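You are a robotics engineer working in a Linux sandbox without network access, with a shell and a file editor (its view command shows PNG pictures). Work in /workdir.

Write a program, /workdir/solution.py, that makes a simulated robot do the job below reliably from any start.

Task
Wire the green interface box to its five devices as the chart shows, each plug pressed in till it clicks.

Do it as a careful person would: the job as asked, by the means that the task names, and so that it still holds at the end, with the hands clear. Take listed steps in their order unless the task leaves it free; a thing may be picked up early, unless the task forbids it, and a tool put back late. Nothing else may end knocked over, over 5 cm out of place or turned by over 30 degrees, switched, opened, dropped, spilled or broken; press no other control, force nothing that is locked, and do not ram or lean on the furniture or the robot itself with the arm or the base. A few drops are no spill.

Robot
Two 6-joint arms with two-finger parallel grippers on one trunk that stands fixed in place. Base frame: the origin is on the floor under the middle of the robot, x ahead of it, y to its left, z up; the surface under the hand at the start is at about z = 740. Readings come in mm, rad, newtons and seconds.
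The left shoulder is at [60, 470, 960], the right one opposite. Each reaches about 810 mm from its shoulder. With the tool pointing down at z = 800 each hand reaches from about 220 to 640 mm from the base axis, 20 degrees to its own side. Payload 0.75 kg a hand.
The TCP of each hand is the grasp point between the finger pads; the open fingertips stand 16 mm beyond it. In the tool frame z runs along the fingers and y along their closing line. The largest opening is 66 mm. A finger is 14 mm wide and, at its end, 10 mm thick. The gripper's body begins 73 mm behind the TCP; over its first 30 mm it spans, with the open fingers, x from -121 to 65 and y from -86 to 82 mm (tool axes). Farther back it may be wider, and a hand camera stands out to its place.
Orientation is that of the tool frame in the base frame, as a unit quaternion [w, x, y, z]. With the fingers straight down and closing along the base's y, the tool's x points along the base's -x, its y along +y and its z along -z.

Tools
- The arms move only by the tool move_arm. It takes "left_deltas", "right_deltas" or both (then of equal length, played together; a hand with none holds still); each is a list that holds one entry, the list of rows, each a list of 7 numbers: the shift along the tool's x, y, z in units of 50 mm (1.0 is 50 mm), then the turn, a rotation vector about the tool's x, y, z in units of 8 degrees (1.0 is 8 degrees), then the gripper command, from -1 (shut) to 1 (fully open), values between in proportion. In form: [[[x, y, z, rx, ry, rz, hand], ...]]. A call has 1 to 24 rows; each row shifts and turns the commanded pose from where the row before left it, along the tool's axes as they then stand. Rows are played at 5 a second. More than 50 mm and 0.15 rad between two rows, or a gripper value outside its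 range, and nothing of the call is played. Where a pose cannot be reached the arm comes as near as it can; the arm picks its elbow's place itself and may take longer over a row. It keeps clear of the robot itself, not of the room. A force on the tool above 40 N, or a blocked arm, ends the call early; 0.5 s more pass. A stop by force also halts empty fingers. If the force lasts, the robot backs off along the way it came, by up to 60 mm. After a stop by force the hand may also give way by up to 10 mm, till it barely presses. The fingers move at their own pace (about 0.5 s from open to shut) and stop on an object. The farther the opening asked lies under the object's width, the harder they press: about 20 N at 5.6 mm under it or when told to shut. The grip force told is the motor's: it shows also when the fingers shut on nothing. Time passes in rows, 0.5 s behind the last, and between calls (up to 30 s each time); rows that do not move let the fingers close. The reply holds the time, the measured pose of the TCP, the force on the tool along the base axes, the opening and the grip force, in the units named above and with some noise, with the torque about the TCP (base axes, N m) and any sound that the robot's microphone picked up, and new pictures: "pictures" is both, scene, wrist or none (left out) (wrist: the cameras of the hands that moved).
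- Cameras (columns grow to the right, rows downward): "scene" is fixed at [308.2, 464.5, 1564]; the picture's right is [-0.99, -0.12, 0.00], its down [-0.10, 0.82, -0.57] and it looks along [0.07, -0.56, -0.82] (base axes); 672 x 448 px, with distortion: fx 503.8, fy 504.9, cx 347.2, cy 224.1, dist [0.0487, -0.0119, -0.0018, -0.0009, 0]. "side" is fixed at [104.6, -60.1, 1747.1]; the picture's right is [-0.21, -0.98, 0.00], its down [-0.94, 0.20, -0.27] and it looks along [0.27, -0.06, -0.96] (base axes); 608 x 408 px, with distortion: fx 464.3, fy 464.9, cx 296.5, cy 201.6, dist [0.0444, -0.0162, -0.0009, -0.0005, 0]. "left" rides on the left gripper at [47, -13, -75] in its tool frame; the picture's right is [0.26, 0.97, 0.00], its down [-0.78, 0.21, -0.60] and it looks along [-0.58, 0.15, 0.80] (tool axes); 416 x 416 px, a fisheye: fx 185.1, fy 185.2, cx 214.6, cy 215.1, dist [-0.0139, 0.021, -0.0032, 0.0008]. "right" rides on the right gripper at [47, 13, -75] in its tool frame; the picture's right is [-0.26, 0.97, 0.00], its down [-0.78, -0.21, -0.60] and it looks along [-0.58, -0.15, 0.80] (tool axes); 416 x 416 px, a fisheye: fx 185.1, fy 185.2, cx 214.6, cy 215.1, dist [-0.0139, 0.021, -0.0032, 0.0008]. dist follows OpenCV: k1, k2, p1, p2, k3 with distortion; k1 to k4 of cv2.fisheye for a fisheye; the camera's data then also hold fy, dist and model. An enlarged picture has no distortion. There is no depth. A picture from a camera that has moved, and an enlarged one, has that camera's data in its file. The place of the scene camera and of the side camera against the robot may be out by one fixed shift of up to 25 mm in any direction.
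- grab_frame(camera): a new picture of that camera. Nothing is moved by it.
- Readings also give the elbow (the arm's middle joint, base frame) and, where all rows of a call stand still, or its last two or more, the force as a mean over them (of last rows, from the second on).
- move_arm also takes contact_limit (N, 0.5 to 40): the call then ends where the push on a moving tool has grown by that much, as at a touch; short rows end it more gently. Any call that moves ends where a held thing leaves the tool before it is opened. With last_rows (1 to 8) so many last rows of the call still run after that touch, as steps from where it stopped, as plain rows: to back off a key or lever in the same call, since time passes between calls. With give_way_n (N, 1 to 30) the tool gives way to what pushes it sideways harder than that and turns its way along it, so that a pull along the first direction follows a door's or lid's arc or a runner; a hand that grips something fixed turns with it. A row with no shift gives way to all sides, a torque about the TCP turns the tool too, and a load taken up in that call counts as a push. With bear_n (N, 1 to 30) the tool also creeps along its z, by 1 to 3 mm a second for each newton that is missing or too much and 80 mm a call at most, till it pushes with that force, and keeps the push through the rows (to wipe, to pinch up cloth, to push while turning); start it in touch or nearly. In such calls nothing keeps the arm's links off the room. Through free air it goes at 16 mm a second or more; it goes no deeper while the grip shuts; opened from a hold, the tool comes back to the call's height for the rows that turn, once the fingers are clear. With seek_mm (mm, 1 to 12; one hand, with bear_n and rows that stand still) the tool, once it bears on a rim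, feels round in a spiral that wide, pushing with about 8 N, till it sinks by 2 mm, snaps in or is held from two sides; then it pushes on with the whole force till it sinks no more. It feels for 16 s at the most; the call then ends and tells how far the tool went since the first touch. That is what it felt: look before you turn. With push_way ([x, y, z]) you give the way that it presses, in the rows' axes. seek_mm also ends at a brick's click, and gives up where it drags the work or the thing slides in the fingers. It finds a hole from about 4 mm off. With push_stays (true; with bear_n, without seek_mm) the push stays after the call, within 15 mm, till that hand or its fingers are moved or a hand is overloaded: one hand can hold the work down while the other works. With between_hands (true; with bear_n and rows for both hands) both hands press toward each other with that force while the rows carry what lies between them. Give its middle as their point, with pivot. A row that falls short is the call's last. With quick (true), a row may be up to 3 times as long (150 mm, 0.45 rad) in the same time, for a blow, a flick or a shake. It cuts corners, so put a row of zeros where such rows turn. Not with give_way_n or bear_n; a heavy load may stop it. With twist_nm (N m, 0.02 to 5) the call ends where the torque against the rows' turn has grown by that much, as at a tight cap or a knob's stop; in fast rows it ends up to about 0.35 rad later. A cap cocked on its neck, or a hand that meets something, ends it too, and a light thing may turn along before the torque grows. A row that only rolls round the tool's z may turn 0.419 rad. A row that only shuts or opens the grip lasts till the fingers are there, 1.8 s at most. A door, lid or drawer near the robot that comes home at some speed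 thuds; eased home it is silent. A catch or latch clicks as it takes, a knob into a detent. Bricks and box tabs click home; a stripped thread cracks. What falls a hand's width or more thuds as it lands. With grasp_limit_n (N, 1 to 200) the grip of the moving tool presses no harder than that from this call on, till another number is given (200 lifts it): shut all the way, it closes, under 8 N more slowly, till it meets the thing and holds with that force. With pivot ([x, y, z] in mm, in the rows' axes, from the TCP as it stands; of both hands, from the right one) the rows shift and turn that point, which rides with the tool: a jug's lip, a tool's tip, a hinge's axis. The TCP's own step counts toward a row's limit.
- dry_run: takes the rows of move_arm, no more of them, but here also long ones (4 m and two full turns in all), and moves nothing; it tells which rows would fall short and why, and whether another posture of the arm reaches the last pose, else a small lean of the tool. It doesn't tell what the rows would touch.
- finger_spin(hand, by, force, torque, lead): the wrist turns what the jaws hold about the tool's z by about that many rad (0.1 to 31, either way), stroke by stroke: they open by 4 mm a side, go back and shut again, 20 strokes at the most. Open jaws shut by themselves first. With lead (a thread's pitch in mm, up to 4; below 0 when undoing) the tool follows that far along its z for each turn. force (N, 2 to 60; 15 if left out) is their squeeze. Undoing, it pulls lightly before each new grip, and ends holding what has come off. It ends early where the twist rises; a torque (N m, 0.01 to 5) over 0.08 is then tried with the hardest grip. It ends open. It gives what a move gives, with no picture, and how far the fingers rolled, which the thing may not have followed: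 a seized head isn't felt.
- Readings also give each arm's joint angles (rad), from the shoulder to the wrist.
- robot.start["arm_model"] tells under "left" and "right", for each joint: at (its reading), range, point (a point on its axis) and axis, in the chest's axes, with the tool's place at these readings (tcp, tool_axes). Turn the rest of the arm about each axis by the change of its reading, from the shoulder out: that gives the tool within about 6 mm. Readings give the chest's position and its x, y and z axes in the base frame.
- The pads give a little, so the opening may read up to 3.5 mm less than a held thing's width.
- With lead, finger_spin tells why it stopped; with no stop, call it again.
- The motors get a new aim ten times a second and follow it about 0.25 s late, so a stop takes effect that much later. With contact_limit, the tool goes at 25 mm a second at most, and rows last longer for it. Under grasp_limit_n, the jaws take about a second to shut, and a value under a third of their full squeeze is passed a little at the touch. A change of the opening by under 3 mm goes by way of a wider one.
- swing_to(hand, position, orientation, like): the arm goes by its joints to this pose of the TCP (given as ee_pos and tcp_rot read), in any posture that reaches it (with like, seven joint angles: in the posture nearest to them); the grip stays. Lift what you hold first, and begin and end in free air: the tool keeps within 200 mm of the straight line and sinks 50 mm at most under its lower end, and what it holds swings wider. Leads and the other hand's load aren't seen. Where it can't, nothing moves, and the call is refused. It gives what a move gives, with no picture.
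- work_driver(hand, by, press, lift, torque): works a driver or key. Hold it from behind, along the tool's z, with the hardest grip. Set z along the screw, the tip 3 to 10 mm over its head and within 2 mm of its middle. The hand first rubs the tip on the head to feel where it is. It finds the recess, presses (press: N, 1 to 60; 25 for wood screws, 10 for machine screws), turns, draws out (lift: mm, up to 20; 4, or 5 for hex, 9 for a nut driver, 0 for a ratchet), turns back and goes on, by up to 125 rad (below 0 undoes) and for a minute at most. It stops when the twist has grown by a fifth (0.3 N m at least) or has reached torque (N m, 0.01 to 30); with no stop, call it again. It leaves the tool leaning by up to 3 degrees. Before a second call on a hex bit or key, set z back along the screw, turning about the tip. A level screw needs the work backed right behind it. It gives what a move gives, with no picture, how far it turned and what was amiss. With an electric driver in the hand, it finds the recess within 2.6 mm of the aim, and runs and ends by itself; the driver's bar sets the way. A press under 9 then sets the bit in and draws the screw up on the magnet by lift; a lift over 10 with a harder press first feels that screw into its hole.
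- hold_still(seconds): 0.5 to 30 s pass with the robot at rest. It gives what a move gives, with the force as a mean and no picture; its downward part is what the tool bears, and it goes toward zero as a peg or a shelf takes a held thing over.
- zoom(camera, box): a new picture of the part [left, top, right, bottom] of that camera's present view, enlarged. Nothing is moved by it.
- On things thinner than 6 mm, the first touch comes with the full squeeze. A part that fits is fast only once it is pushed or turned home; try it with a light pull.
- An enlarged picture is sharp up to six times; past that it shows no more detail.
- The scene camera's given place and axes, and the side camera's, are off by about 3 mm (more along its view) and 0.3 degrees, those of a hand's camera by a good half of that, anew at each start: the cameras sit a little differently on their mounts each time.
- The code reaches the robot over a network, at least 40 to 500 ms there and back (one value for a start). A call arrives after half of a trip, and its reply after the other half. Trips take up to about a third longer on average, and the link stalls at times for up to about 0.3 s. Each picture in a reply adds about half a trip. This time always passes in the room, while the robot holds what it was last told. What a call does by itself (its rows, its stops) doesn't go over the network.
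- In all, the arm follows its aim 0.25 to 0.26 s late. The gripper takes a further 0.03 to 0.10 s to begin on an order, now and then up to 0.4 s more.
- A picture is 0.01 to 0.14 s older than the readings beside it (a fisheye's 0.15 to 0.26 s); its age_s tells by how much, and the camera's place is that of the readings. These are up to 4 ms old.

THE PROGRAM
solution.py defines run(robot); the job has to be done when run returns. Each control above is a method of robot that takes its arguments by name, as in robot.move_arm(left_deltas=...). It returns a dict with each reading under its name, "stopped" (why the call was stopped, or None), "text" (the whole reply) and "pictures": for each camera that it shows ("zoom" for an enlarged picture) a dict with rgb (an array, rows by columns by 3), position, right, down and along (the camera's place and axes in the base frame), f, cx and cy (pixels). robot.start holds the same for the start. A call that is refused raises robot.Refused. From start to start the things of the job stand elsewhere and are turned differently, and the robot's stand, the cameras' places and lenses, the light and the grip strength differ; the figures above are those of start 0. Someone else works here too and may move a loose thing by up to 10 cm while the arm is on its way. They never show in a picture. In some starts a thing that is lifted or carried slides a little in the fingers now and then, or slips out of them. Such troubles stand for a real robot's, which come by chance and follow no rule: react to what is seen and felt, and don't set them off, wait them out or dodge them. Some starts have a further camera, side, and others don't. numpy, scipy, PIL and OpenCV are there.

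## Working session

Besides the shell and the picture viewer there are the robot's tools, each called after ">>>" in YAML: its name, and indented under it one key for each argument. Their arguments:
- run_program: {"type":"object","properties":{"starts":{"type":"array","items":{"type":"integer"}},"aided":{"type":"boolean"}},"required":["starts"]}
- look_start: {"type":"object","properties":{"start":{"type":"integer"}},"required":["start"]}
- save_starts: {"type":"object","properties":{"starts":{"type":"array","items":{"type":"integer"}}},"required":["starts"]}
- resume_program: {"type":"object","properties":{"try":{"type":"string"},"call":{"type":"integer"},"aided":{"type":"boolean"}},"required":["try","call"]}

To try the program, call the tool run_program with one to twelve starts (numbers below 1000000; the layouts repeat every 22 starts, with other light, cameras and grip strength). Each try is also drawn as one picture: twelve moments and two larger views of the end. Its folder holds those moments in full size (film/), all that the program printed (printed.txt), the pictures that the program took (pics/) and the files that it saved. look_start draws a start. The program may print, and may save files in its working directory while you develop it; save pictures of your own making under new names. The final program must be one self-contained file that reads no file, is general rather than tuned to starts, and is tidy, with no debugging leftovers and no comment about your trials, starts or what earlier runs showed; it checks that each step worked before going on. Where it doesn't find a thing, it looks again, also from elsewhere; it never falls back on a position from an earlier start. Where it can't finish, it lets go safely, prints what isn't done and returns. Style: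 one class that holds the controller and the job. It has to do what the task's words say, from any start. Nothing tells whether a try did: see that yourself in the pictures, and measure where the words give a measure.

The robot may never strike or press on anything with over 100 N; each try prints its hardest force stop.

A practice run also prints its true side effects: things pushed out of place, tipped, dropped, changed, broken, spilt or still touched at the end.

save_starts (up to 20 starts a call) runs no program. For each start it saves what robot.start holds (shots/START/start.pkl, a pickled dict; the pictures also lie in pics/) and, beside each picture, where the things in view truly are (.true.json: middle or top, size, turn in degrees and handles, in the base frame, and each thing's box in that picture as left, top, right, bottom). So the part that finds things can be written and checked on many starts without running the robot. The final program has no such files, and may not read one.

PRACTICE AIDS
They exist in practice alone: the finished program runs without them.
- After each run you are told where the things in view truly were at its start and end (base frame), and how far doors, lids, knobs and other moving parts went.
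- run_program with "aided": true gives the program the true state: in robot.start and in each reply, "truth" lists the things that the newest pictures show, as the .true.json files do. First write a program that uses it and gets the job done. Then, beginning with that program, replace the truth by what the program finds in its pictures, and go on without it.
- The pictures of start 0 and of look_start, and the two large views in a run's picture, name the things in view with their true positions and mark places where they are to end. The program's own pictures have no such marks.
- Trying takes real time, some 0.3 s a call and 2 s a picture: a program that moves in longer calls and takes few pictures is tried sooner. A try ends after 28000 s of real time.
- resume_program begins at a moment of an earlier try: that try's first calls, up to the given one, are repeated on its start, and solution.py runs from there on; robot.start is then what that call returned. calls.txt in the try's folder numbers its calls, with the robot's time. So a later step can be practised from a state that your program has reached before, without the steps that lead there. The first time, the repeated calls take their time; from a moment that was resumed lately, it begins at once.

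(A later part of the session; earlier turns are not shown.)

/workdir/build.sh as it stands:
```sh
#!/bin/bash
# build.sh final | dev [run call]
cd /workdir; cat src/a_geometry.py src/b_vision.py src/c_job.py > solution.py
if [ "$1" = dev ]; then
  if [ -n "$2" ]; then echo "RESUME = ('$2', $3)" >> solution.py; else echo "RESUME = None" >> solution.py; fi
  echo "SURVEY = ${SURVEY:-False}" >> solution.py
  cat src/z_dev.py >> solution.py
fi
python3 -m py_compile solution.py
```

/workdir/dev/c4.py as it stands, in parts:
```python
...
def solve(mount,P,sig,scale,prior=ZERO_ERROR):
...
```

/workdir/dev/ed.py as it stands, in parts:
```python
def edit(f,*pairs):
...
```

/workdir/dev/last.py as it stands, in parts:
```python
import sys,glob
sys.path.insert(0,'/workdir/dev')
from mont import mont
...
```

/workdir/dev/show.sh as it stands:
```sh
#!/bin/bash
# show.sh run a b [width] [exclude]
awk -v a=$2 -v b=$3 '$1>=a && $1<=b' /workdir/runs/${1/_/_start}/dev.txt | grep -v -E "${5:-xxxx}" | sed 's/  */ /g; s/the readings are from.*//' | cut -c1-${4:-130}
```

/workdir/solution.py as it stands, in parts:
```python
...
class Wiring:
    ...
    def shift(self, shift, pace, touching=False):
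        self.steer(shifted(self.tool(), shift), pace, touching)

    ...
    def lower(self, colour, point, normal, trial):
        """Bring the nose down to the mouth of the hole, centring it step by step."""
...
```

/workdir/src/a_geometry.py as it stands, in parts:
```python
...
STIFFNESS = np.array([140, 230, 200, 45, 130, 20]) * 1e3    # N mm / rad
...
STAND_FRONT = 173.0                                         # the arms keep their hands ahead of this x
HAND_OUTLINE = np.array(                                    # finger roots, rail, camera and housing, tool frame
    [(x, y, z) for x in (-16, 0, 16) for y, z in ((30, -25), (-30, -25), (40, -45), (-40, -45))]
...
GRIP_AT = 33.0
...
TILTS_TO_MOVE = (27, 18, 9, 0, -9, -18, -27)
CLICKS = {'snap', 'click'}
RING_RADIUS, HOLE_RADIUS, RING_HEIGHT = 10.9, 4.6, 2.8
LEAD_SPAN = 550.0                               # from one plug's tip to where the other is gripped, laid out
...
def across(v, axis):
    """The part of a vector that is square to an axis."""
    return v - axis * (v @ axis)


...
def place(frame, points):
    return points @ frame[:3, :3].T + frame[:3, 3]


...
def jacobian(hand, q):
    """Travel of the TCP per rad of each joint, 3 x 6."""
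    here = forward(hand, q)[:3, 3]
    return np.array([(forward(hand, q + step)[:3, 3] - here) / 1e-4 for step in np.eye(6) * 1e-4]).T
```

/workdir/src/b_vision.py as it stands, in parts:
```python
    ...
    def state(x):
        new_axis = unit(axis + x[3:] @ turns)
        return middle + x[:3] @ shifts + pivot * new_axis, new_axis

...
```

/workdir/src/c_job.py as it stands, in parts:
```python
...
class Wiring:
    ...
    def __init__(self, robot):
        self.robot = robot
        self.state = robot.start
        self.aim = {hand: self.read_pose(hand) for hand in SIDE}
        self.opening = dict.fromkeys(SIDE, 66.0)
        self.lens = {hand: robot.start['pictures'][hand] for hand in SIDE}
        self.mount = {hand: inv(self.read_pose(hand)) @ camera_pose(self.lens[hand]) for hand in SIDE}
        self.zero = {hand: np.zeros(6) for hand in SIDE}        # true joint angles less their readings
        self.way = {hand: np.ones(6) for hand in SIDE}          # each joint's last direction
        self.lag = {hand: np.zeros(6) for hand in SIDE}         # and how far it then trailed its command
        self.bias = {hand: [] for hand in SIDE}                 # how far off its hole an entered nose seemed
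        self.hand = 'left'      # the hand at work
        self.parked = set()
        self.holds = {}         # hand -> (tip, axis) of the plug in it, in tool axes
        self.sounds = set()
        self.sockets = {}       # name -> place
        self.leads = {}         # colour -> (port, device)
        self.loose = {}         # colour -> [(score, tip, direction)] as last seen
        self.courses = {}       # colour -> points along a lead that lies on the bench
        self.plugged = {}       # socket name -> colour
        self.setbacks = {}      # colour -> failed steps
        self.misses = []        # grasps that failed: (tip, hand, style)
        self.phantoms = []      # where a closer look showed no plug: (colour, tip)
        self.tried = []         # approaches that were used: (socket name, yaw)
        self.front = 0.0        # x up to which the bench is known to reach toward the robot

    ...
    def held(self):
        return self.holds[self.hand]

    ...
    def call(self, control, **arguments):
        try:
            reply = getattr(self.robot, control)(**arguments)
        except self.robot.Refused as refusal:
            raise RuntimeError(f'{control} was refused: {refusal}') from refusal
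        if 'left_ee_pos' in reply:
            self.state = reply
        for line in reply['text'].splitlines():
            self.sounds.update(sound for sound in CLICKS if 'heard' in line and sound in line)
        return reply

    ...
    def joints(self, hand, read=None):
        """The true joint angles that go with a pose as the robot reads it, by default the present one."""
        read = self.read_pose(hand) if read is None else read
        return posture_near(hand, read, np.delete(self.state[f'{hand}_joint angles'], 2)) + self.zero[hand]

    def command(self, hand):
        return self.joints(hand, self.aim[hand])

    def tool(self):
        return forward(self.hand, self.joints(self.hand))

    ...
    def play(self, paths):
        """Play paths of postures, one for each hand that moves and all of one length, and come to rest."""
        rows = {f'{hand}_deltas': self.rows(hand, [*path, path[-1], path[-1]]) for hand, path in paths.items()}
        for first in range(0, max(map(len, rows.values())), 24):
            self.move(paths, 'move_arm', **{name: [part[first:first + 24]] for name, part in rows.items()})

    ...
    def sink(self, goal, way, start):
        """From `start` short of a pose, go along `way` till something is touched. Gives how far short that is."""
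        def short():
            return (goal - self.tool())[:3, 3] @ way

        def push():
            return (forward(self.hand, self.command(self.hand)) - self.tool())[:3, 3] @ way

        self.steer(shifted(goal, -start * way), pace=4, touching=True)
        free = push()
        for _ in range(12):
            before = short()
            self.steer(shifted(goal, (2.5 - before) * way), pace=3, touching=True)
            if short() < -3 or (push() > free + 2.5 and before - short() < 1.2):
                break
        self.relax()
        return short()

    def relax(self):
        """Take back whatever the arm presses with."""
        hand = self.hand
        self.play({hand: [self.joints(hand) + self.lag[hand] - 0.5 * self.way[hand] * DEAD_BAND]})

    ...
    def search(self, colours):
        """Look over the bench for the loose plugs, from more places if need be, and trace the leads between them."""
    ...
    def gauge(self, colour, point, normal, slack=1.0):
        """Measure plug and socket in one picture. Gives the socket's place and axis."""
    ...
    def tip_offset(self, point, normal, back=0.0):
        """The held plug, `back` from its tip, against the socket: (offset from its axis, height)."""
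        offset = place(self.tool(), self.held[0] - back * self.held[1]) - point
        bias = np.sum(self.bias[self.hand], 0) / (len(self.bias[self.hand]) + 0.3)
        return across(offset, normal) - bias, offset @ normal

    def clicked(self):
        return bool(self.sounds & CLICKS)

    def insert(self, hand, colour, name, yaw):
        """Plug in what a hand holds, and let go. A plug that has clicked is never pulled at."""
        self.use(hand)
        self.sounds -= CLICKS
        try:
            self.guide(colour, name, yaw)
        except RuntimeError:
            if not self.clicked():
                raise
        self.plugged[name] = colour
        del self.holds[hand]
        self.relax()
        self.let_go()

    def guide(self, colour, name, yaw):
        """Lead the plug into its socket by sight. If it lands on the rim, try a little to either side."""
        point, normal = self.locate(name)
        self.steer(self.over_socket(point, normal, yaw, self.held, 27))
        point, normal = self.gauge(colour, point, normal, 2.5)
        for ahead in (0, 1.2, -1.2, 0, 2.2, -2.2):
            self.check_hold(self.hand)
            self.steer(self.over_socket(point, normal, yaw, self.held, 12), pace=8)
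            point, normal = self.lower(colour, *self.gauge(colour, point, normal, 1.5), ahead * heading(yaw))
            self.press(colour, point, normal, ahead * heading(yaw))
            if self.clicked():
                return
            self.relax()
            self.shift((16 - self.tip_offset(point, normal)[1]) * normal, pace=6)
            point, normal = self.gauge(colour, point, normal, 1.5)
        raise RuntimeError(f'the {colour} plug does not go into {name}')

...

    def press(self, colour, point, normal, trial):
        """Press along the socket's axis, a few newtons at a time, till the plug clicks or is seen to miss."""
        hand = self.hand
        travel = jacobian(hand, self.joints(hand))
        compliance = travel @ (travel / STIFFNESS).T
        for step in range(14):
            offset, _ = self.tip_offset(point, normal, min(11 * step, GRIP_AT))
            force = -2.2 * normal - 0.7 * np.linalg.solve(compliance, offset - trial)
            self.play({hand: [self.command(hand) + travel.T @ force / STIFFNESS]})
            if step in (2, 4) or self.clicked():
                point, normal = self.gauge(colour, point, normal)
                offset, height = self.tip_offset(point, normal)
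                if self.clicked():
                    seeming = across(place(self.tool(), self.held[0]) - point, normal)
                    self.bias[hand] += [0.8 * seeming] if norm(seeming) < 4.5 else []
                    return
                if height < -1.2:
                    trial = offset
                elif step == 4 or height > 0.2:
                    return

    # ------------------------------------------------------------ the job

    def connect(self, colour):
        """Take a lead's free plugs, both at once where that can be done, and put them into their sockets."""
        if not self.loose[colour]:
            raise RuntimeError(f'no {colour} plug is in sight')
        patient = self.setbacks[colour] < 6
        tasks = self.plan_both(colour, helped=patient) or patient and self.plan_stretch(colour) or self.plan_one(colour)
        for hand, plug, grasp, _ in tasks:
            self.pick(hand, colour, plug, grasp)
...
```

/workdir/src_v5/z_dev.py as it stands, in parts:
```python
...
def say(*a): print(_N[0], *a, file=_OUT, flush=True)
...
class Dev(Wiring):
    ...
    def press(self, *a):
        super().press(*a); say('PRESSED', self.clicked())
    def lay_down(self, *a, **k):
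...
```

```bash
cd /workdir; cp -r src src_v6; cat > /tmp/e1.py <<'EOF'
import sys; sys.path.append('/workdir/dev')
from ed import edit
edit('c_job.py',
"""            if short() < -3 or (push() > free + 2.5 and before - short() < 1.2):
                break
""",
"""            borne = self.state[f'{self.hand}_contact_force'][2] > TOUCH_FORCE
            if short() < -3 or (borne and push() > free + 2.5 and before - short() < 1.2):
                break
""",
"""    def relax(self):
""",
"""    def exert(self, force):
        \"\"\"Add a force to what the working hand presses with.\"\"\"
        hand = self.hand
        self.play({hand: [self.command(hand) + jacobian(hand, self.joints(hand)).T @ force / STIFFNESS]})

    def relax(self):
""",
"""        self.sounds = set()
""",
"""        self.latched = False    # whether the plug at work has clicked, or has withstood a pull
""",
"""        for line in reply['text'].splitlines():
            self.sounds.update(sound for sound in CLICKS if 'heard' in line and sound in line)
""",
"""        heard = [line for line in reply['text'].splitlines() if 'heard' in line]
        self.latched |= any(sound in line for line in heard for sound in CLICKS)
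""",
"""    def clicked(self):
        return bool(self.sounds & CLICKS)

""", "",
"""        self.sounds -= CLICKS
""", """        self.latched = False
""",
"""            if not self.clicked():
                raise
""", """            if not self.latched:
                raise
""",
"""            if self.clicked():
                return
            self.relax()
""", """            if self.latched:
                return
            self.relax()
""",
("    def press(self", "    # ------------------------------------------------------------ the job"),
'''    def press(self, colour, point, normal, trial):
        """Press along the socket's axis, a few newtons at a time, till the plug clicks or is seen to miss."""
        travel = jacobian(self.hand, self.joints(self.hand))
        compliance = travel @ (travel / STIFFNESS).T
        for step in range(14):
            offset, _ = self.tip_offset(point, normal, min(11 * step, GRIP_AT))
            self.exert(-2.2 * normal - 0.7 * np.linalg.solve(compliance, offset - trial))
            if step in (2, 4, 13) or self.latched:
                point, normal = self.gauge(colour, point, normal)
                offset, height = self.tip_offset(point, normal)
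                if self.latched:
                    seeming = across(place(self.tool(), self.held[0]) - point, normal)
                    self.bias[self.hand] += [0.8 * seeming] if norm(seeming) < 4.5 else []
                    return
                if height < -1.2:
                    trial = offset
                elif step == 4 or height > 0.2:
                    return
        if height < -HOME_DEPTH:
            self.try_pull(colour, point, normal)

    def try_pull(self, colour, point, normal):
        """A plug that looks home though no click was heard counts as latched if a light pull leaves it there."""
        self.relax()
        before = self.tip_offset(point, normal)[1]
        for _ in range(3):
            self.exert(4 * normal)
        self.latched |= self.tip_offset(*self.gauge(colour, point, normal))[1] < before + 2

''')
edit('a_geometry.py',
"""CLICKS = {'snap', 'click'}
""", """CLICKS = ('snap', 'click')
HOME_DEPTH = 8.0                                # a nose that is seen this deep in its socket may be home
""",
"""HAND_OUTLINE = np.array(  """, """TOUCH_FORCE = 6.5                                           # N; friction alone shows less on the way down
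HAND_OUTLINE = np.array(  """)
edit('z_dev.py', "say('PRESSED', self.clicked())", "say('PRESSED', self.latched)\n    def try_pull(self, *a):\n        say('NOTE pull'); super().try_pull(*a)")
EOF
cat dev/ed.py; python3 /tmp/e1.py; grep -n "clicked\|sounds" src/*.py; sed -n '/def press/,/the job/p' src/c_job.py
```

```text
def edit(f,*pairs):
    f='/workdir/src/'+f; s=open(f).read()
    for a,b in zip(pairs[::2],pairs[1::2]):
        if isinstance(a,tuple):
            i=s.index(a[0]); j=s.index(a[1],i+1); s=s[:i]+b+s[j:]
        else:
            assert s.count(a)==1,(s.count(a),a); s=s.replace(a,b)
    open(f,'w').write(s)
src/c_job.py:20:        self.latched = False    # whether the plug at work has clicked, or has withstood a pull
src/c_job.py:752:        """Plug in what a hand holds, and let go. A plug that has clicked is never pulled at."""
    def press(self, colour, point, normal, trial):
        """Press along the socket's axis, a few newtons at a time, till the plug clicks or is seen to miss."""
        travel = jacobian(self.hand, self.joints(self.hand))
        compliance = travel @ (travel / STIFFNESS).T
        for step in range(14):
            offset, _ = self.tip_offset(point, normal, min(11 * step, GRIP_AT))
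            self.exert(-2.2 * normal - 0.7 * np.linalg.solve(compliance, offset - trial))
            if step in (2, 4, 13) or self.latched:
                point, normal = self.gauge(colour, point, normal)
                offset, height = self.tip_offset(point, normal)
                if self.latched:
                    seeming = across(place(self.tool(), self.held[0]) - point, normal)
                    self.bias[self.hand] += [0.8 * seeming] if norm(seeming) < 4.5 else []
                    return
                if height < -1.2:
                    trial = offset
                elif step == 4 or height > 0.2:
                    return
        if height < -HOME_DEPTH:
            self.try_pull(colour, point, normal)

    def try_pull(self, colour, point, normal):
        """A plug that looks home though no click was heard counts as latched if a light pull leaves it there."""
        self.relax()
        before = self.tip_offset(point, normal)[1]
        for _ in range(3):
            self.exert(4 * normal)
        self.latched |= self.tip_offset(*self.gauge(colour, point, normal))[1] < before + 2

    # ------------------------------------------------------------ the job
```

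```bash
cd /workdir; ./build.sh dev; cat >> solution.py <<'EOF'
_Dev = Dev
class Dev(_Dev):
    def call(self, control, **k):
        was = self.latched
        r = super().call(control, **k)
        self.latched = was
        return r
    def press(self, colour, point, normal, trial):
        if self.hand == 'right':
            for _ in range(4): self.exert(-2.2 * normal)
            point, normal = self.gauge(colour, point, normal)
            h = self.tip_offset(point, normal)[1]
            if h < -2:
                self.try_pull(colour, point, normal); say('NOTE control', f'{h:.1f}', self.latched); self.latched = False
                self.relax(); point, normal = self.gauge(colour, point, normal, 1.5)
                self.shift((16 - self.tip_offset(point, normal)[1]) * normal, pace=6)
                point, normal = self.lower(colour, *self.gauge(colour, point, normal, 1.5), trial)
        super().press(colour, point, normal, trial)
EOF
python3 -m py_compile solution.py
```

```text
(no output)
```

>>> run_program:
  starts: [98,97]

```text
start 98: the program ran to its end; ended at 1694 s after 1448 calls; force stops 2, the hardest at 40 N; side effects: none; picture: runs/027_start98/film.png
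truly, at the start (base frame, mm): yellow lead middle [364.0, -98.0, 743.0]; yellow plug middle [346.0, 159.0, 747.0], turned -179.0 degrees; yellow plug middle [371.0, -356.0, 747.0], turned 151.0 degrees; blue lead middle [448.0, -44.0, 744.0]; blue plug middle [452.0, 215.0, 747.0], turned -179.0 degrees; blue plug middle [442.0, -303.0, 747.0], turned -1.0 degrees; green lead middle [280.0, 22.0, 743.0]; green plug middle [264.0, 281.0, 747.0], turned -177.0 degrees; green plug middle [295.0, -237.0, 747.0], turned 5.0 degrees; red lead middle [436.0, 101.0, 743.0]; red plug middle [448.0, 360.0, 747.0], turned 0.0 degrees; red plug middle [424.0, -158.0, 747.0], turned -2.0 degrees; black lead middle [383.0, 53.0, 745.0]; black plug middle [399.0, 310.0, 747.0], turned -178.0 degrees; black plug middle [333.0, -200.0, 747.0], turned -12.0 degrees
truly, at the end (base frame, mm): yellow lead middle [548.0, 177.0, 929.0]; yellow plug middle [543.0, 342.0, 819.0], turned 11.0 degrees; yellow plug middle [553.0, 14.0, 816.0], turned -159.0 degrees; blue lead middle [563.0, 116.0, 928.0]; blue plug middle [544.0, 255.0, 804.0], turned -1.0 degrees; blue plug middle [554.0, -30.0, 815.0], turned -162.0 degrees; green lead middle [556.0, 27.0, 931.0]; green plug middle [544.0, 168.0, 809.0], turned 4.0 degrees; green plug middle [554.0, -118.0, 814.0], turned 170.0 degrees; red lead middle [558.0, -100.0, 923.0]; red plug middle [554.0, 58.0, 814.0], turned 6.0 degrees; red plug middle [544.0, -255.0, 805.0], turned 168.0 degrees; black lead middle [548.0, -223.0, 922.0]; black plug middle [554.0, -73.0, 815.0], turned -26.0 degrees; black plug middle [535.0, -365.0, 791.0], turned 171.0 degrees; thumb nut middle [359.0, 615.0, 749.0], turned -90.0 degrees
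Not done: the yellow lead is not plugged into port 2
9 plugged; setbacks 10 real 3012s

start 97: the program ran to its end; ended at 1799 s after 1182 calls; force stops 0; side effects: none; picture: runs/027_start97/film.png
truly, at the start (base frame, mm): yellow lead middle [321.0, -137.0, 743.0]; yellow plug middle [350.0, 118.0, 747.0], turned 156.0 degrees; yellow plug middle [319.0, -397.0, 747.0], turned 173.0 degrees; blue lead middle [397.0, -140.0, 743.0]; blue plug middle [397.0, 120.0, 747.0], turned 2.0 degrees; blue plug middle [397.0, -400.0, 747.0], turned 2.0 degrees; green lead middle [222.0, -121.0, 743.0]; green plug middle [208.0, 138.0, 747.0], turned -177.0 degrees; green plug middle [236.0, -380.0, 747.0], turned 5.0 degrees; red lead middle [355.0, -206.0, 744.0]; red plug middle [350.0, 54.0, 748.0], turned -176.0 degrees; red plug middle [365.0, -466.0, 748.0], turned 2.0 degrees; black lead middle [327.0, -59.0, 746.0]; black plug middle [298.0, 199.0, 748.0], turned -177.0 degrees; black plug middle [339.0, -315.0, 748.0], turned -14.0 degrees; wiring chart middle [696.0, -88.0, 873.0], turned -83.0 degrees
truly, at the end (base frame, mm): yellow lead middle [505.0, 74.0, 927.0]; yellow plug middle [493.0, 242.0, 819.0], turned -3.0 degrees; yellow plug middle [504.0, -86.0, 814.0], turned 175.0 degrees; blue lead middle [509.0, 17.0, 928.0]; blue plug middle [493.0, 155.0, 804.0], turned -8.0 degrees; blue plug middle [504.0, -129.0, 814.0], turned -166.0 degrees; green lead middle [526.0, -40.0, 832.0]; green plug middle [494.0, 68.0, 809.0], turned 69.0 degrees; green plug middle [504.0, -217.0, 814.0], turned 165.0 degrees; red lead middle [501.0, -200.0, 924.0]; red plug middle [504.0, -42.0, 814.0], turned -6.0 degrees; red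 plug middle [494.0, -355.0, 805.0], turned 144.0 degrees; black lead middle [532.0, -311.0, 907.0]; black plug middle [504.0, -174.0, 814.0], turned 7.0 degrees; black plug middle [484.0, -465.0, 791.0], turned -126.0 degrees; thumb nut middle [309.0, 515.0, 749.0], turned -90.0 degrees
10 plugged; setbacks 2 real 3361s
```

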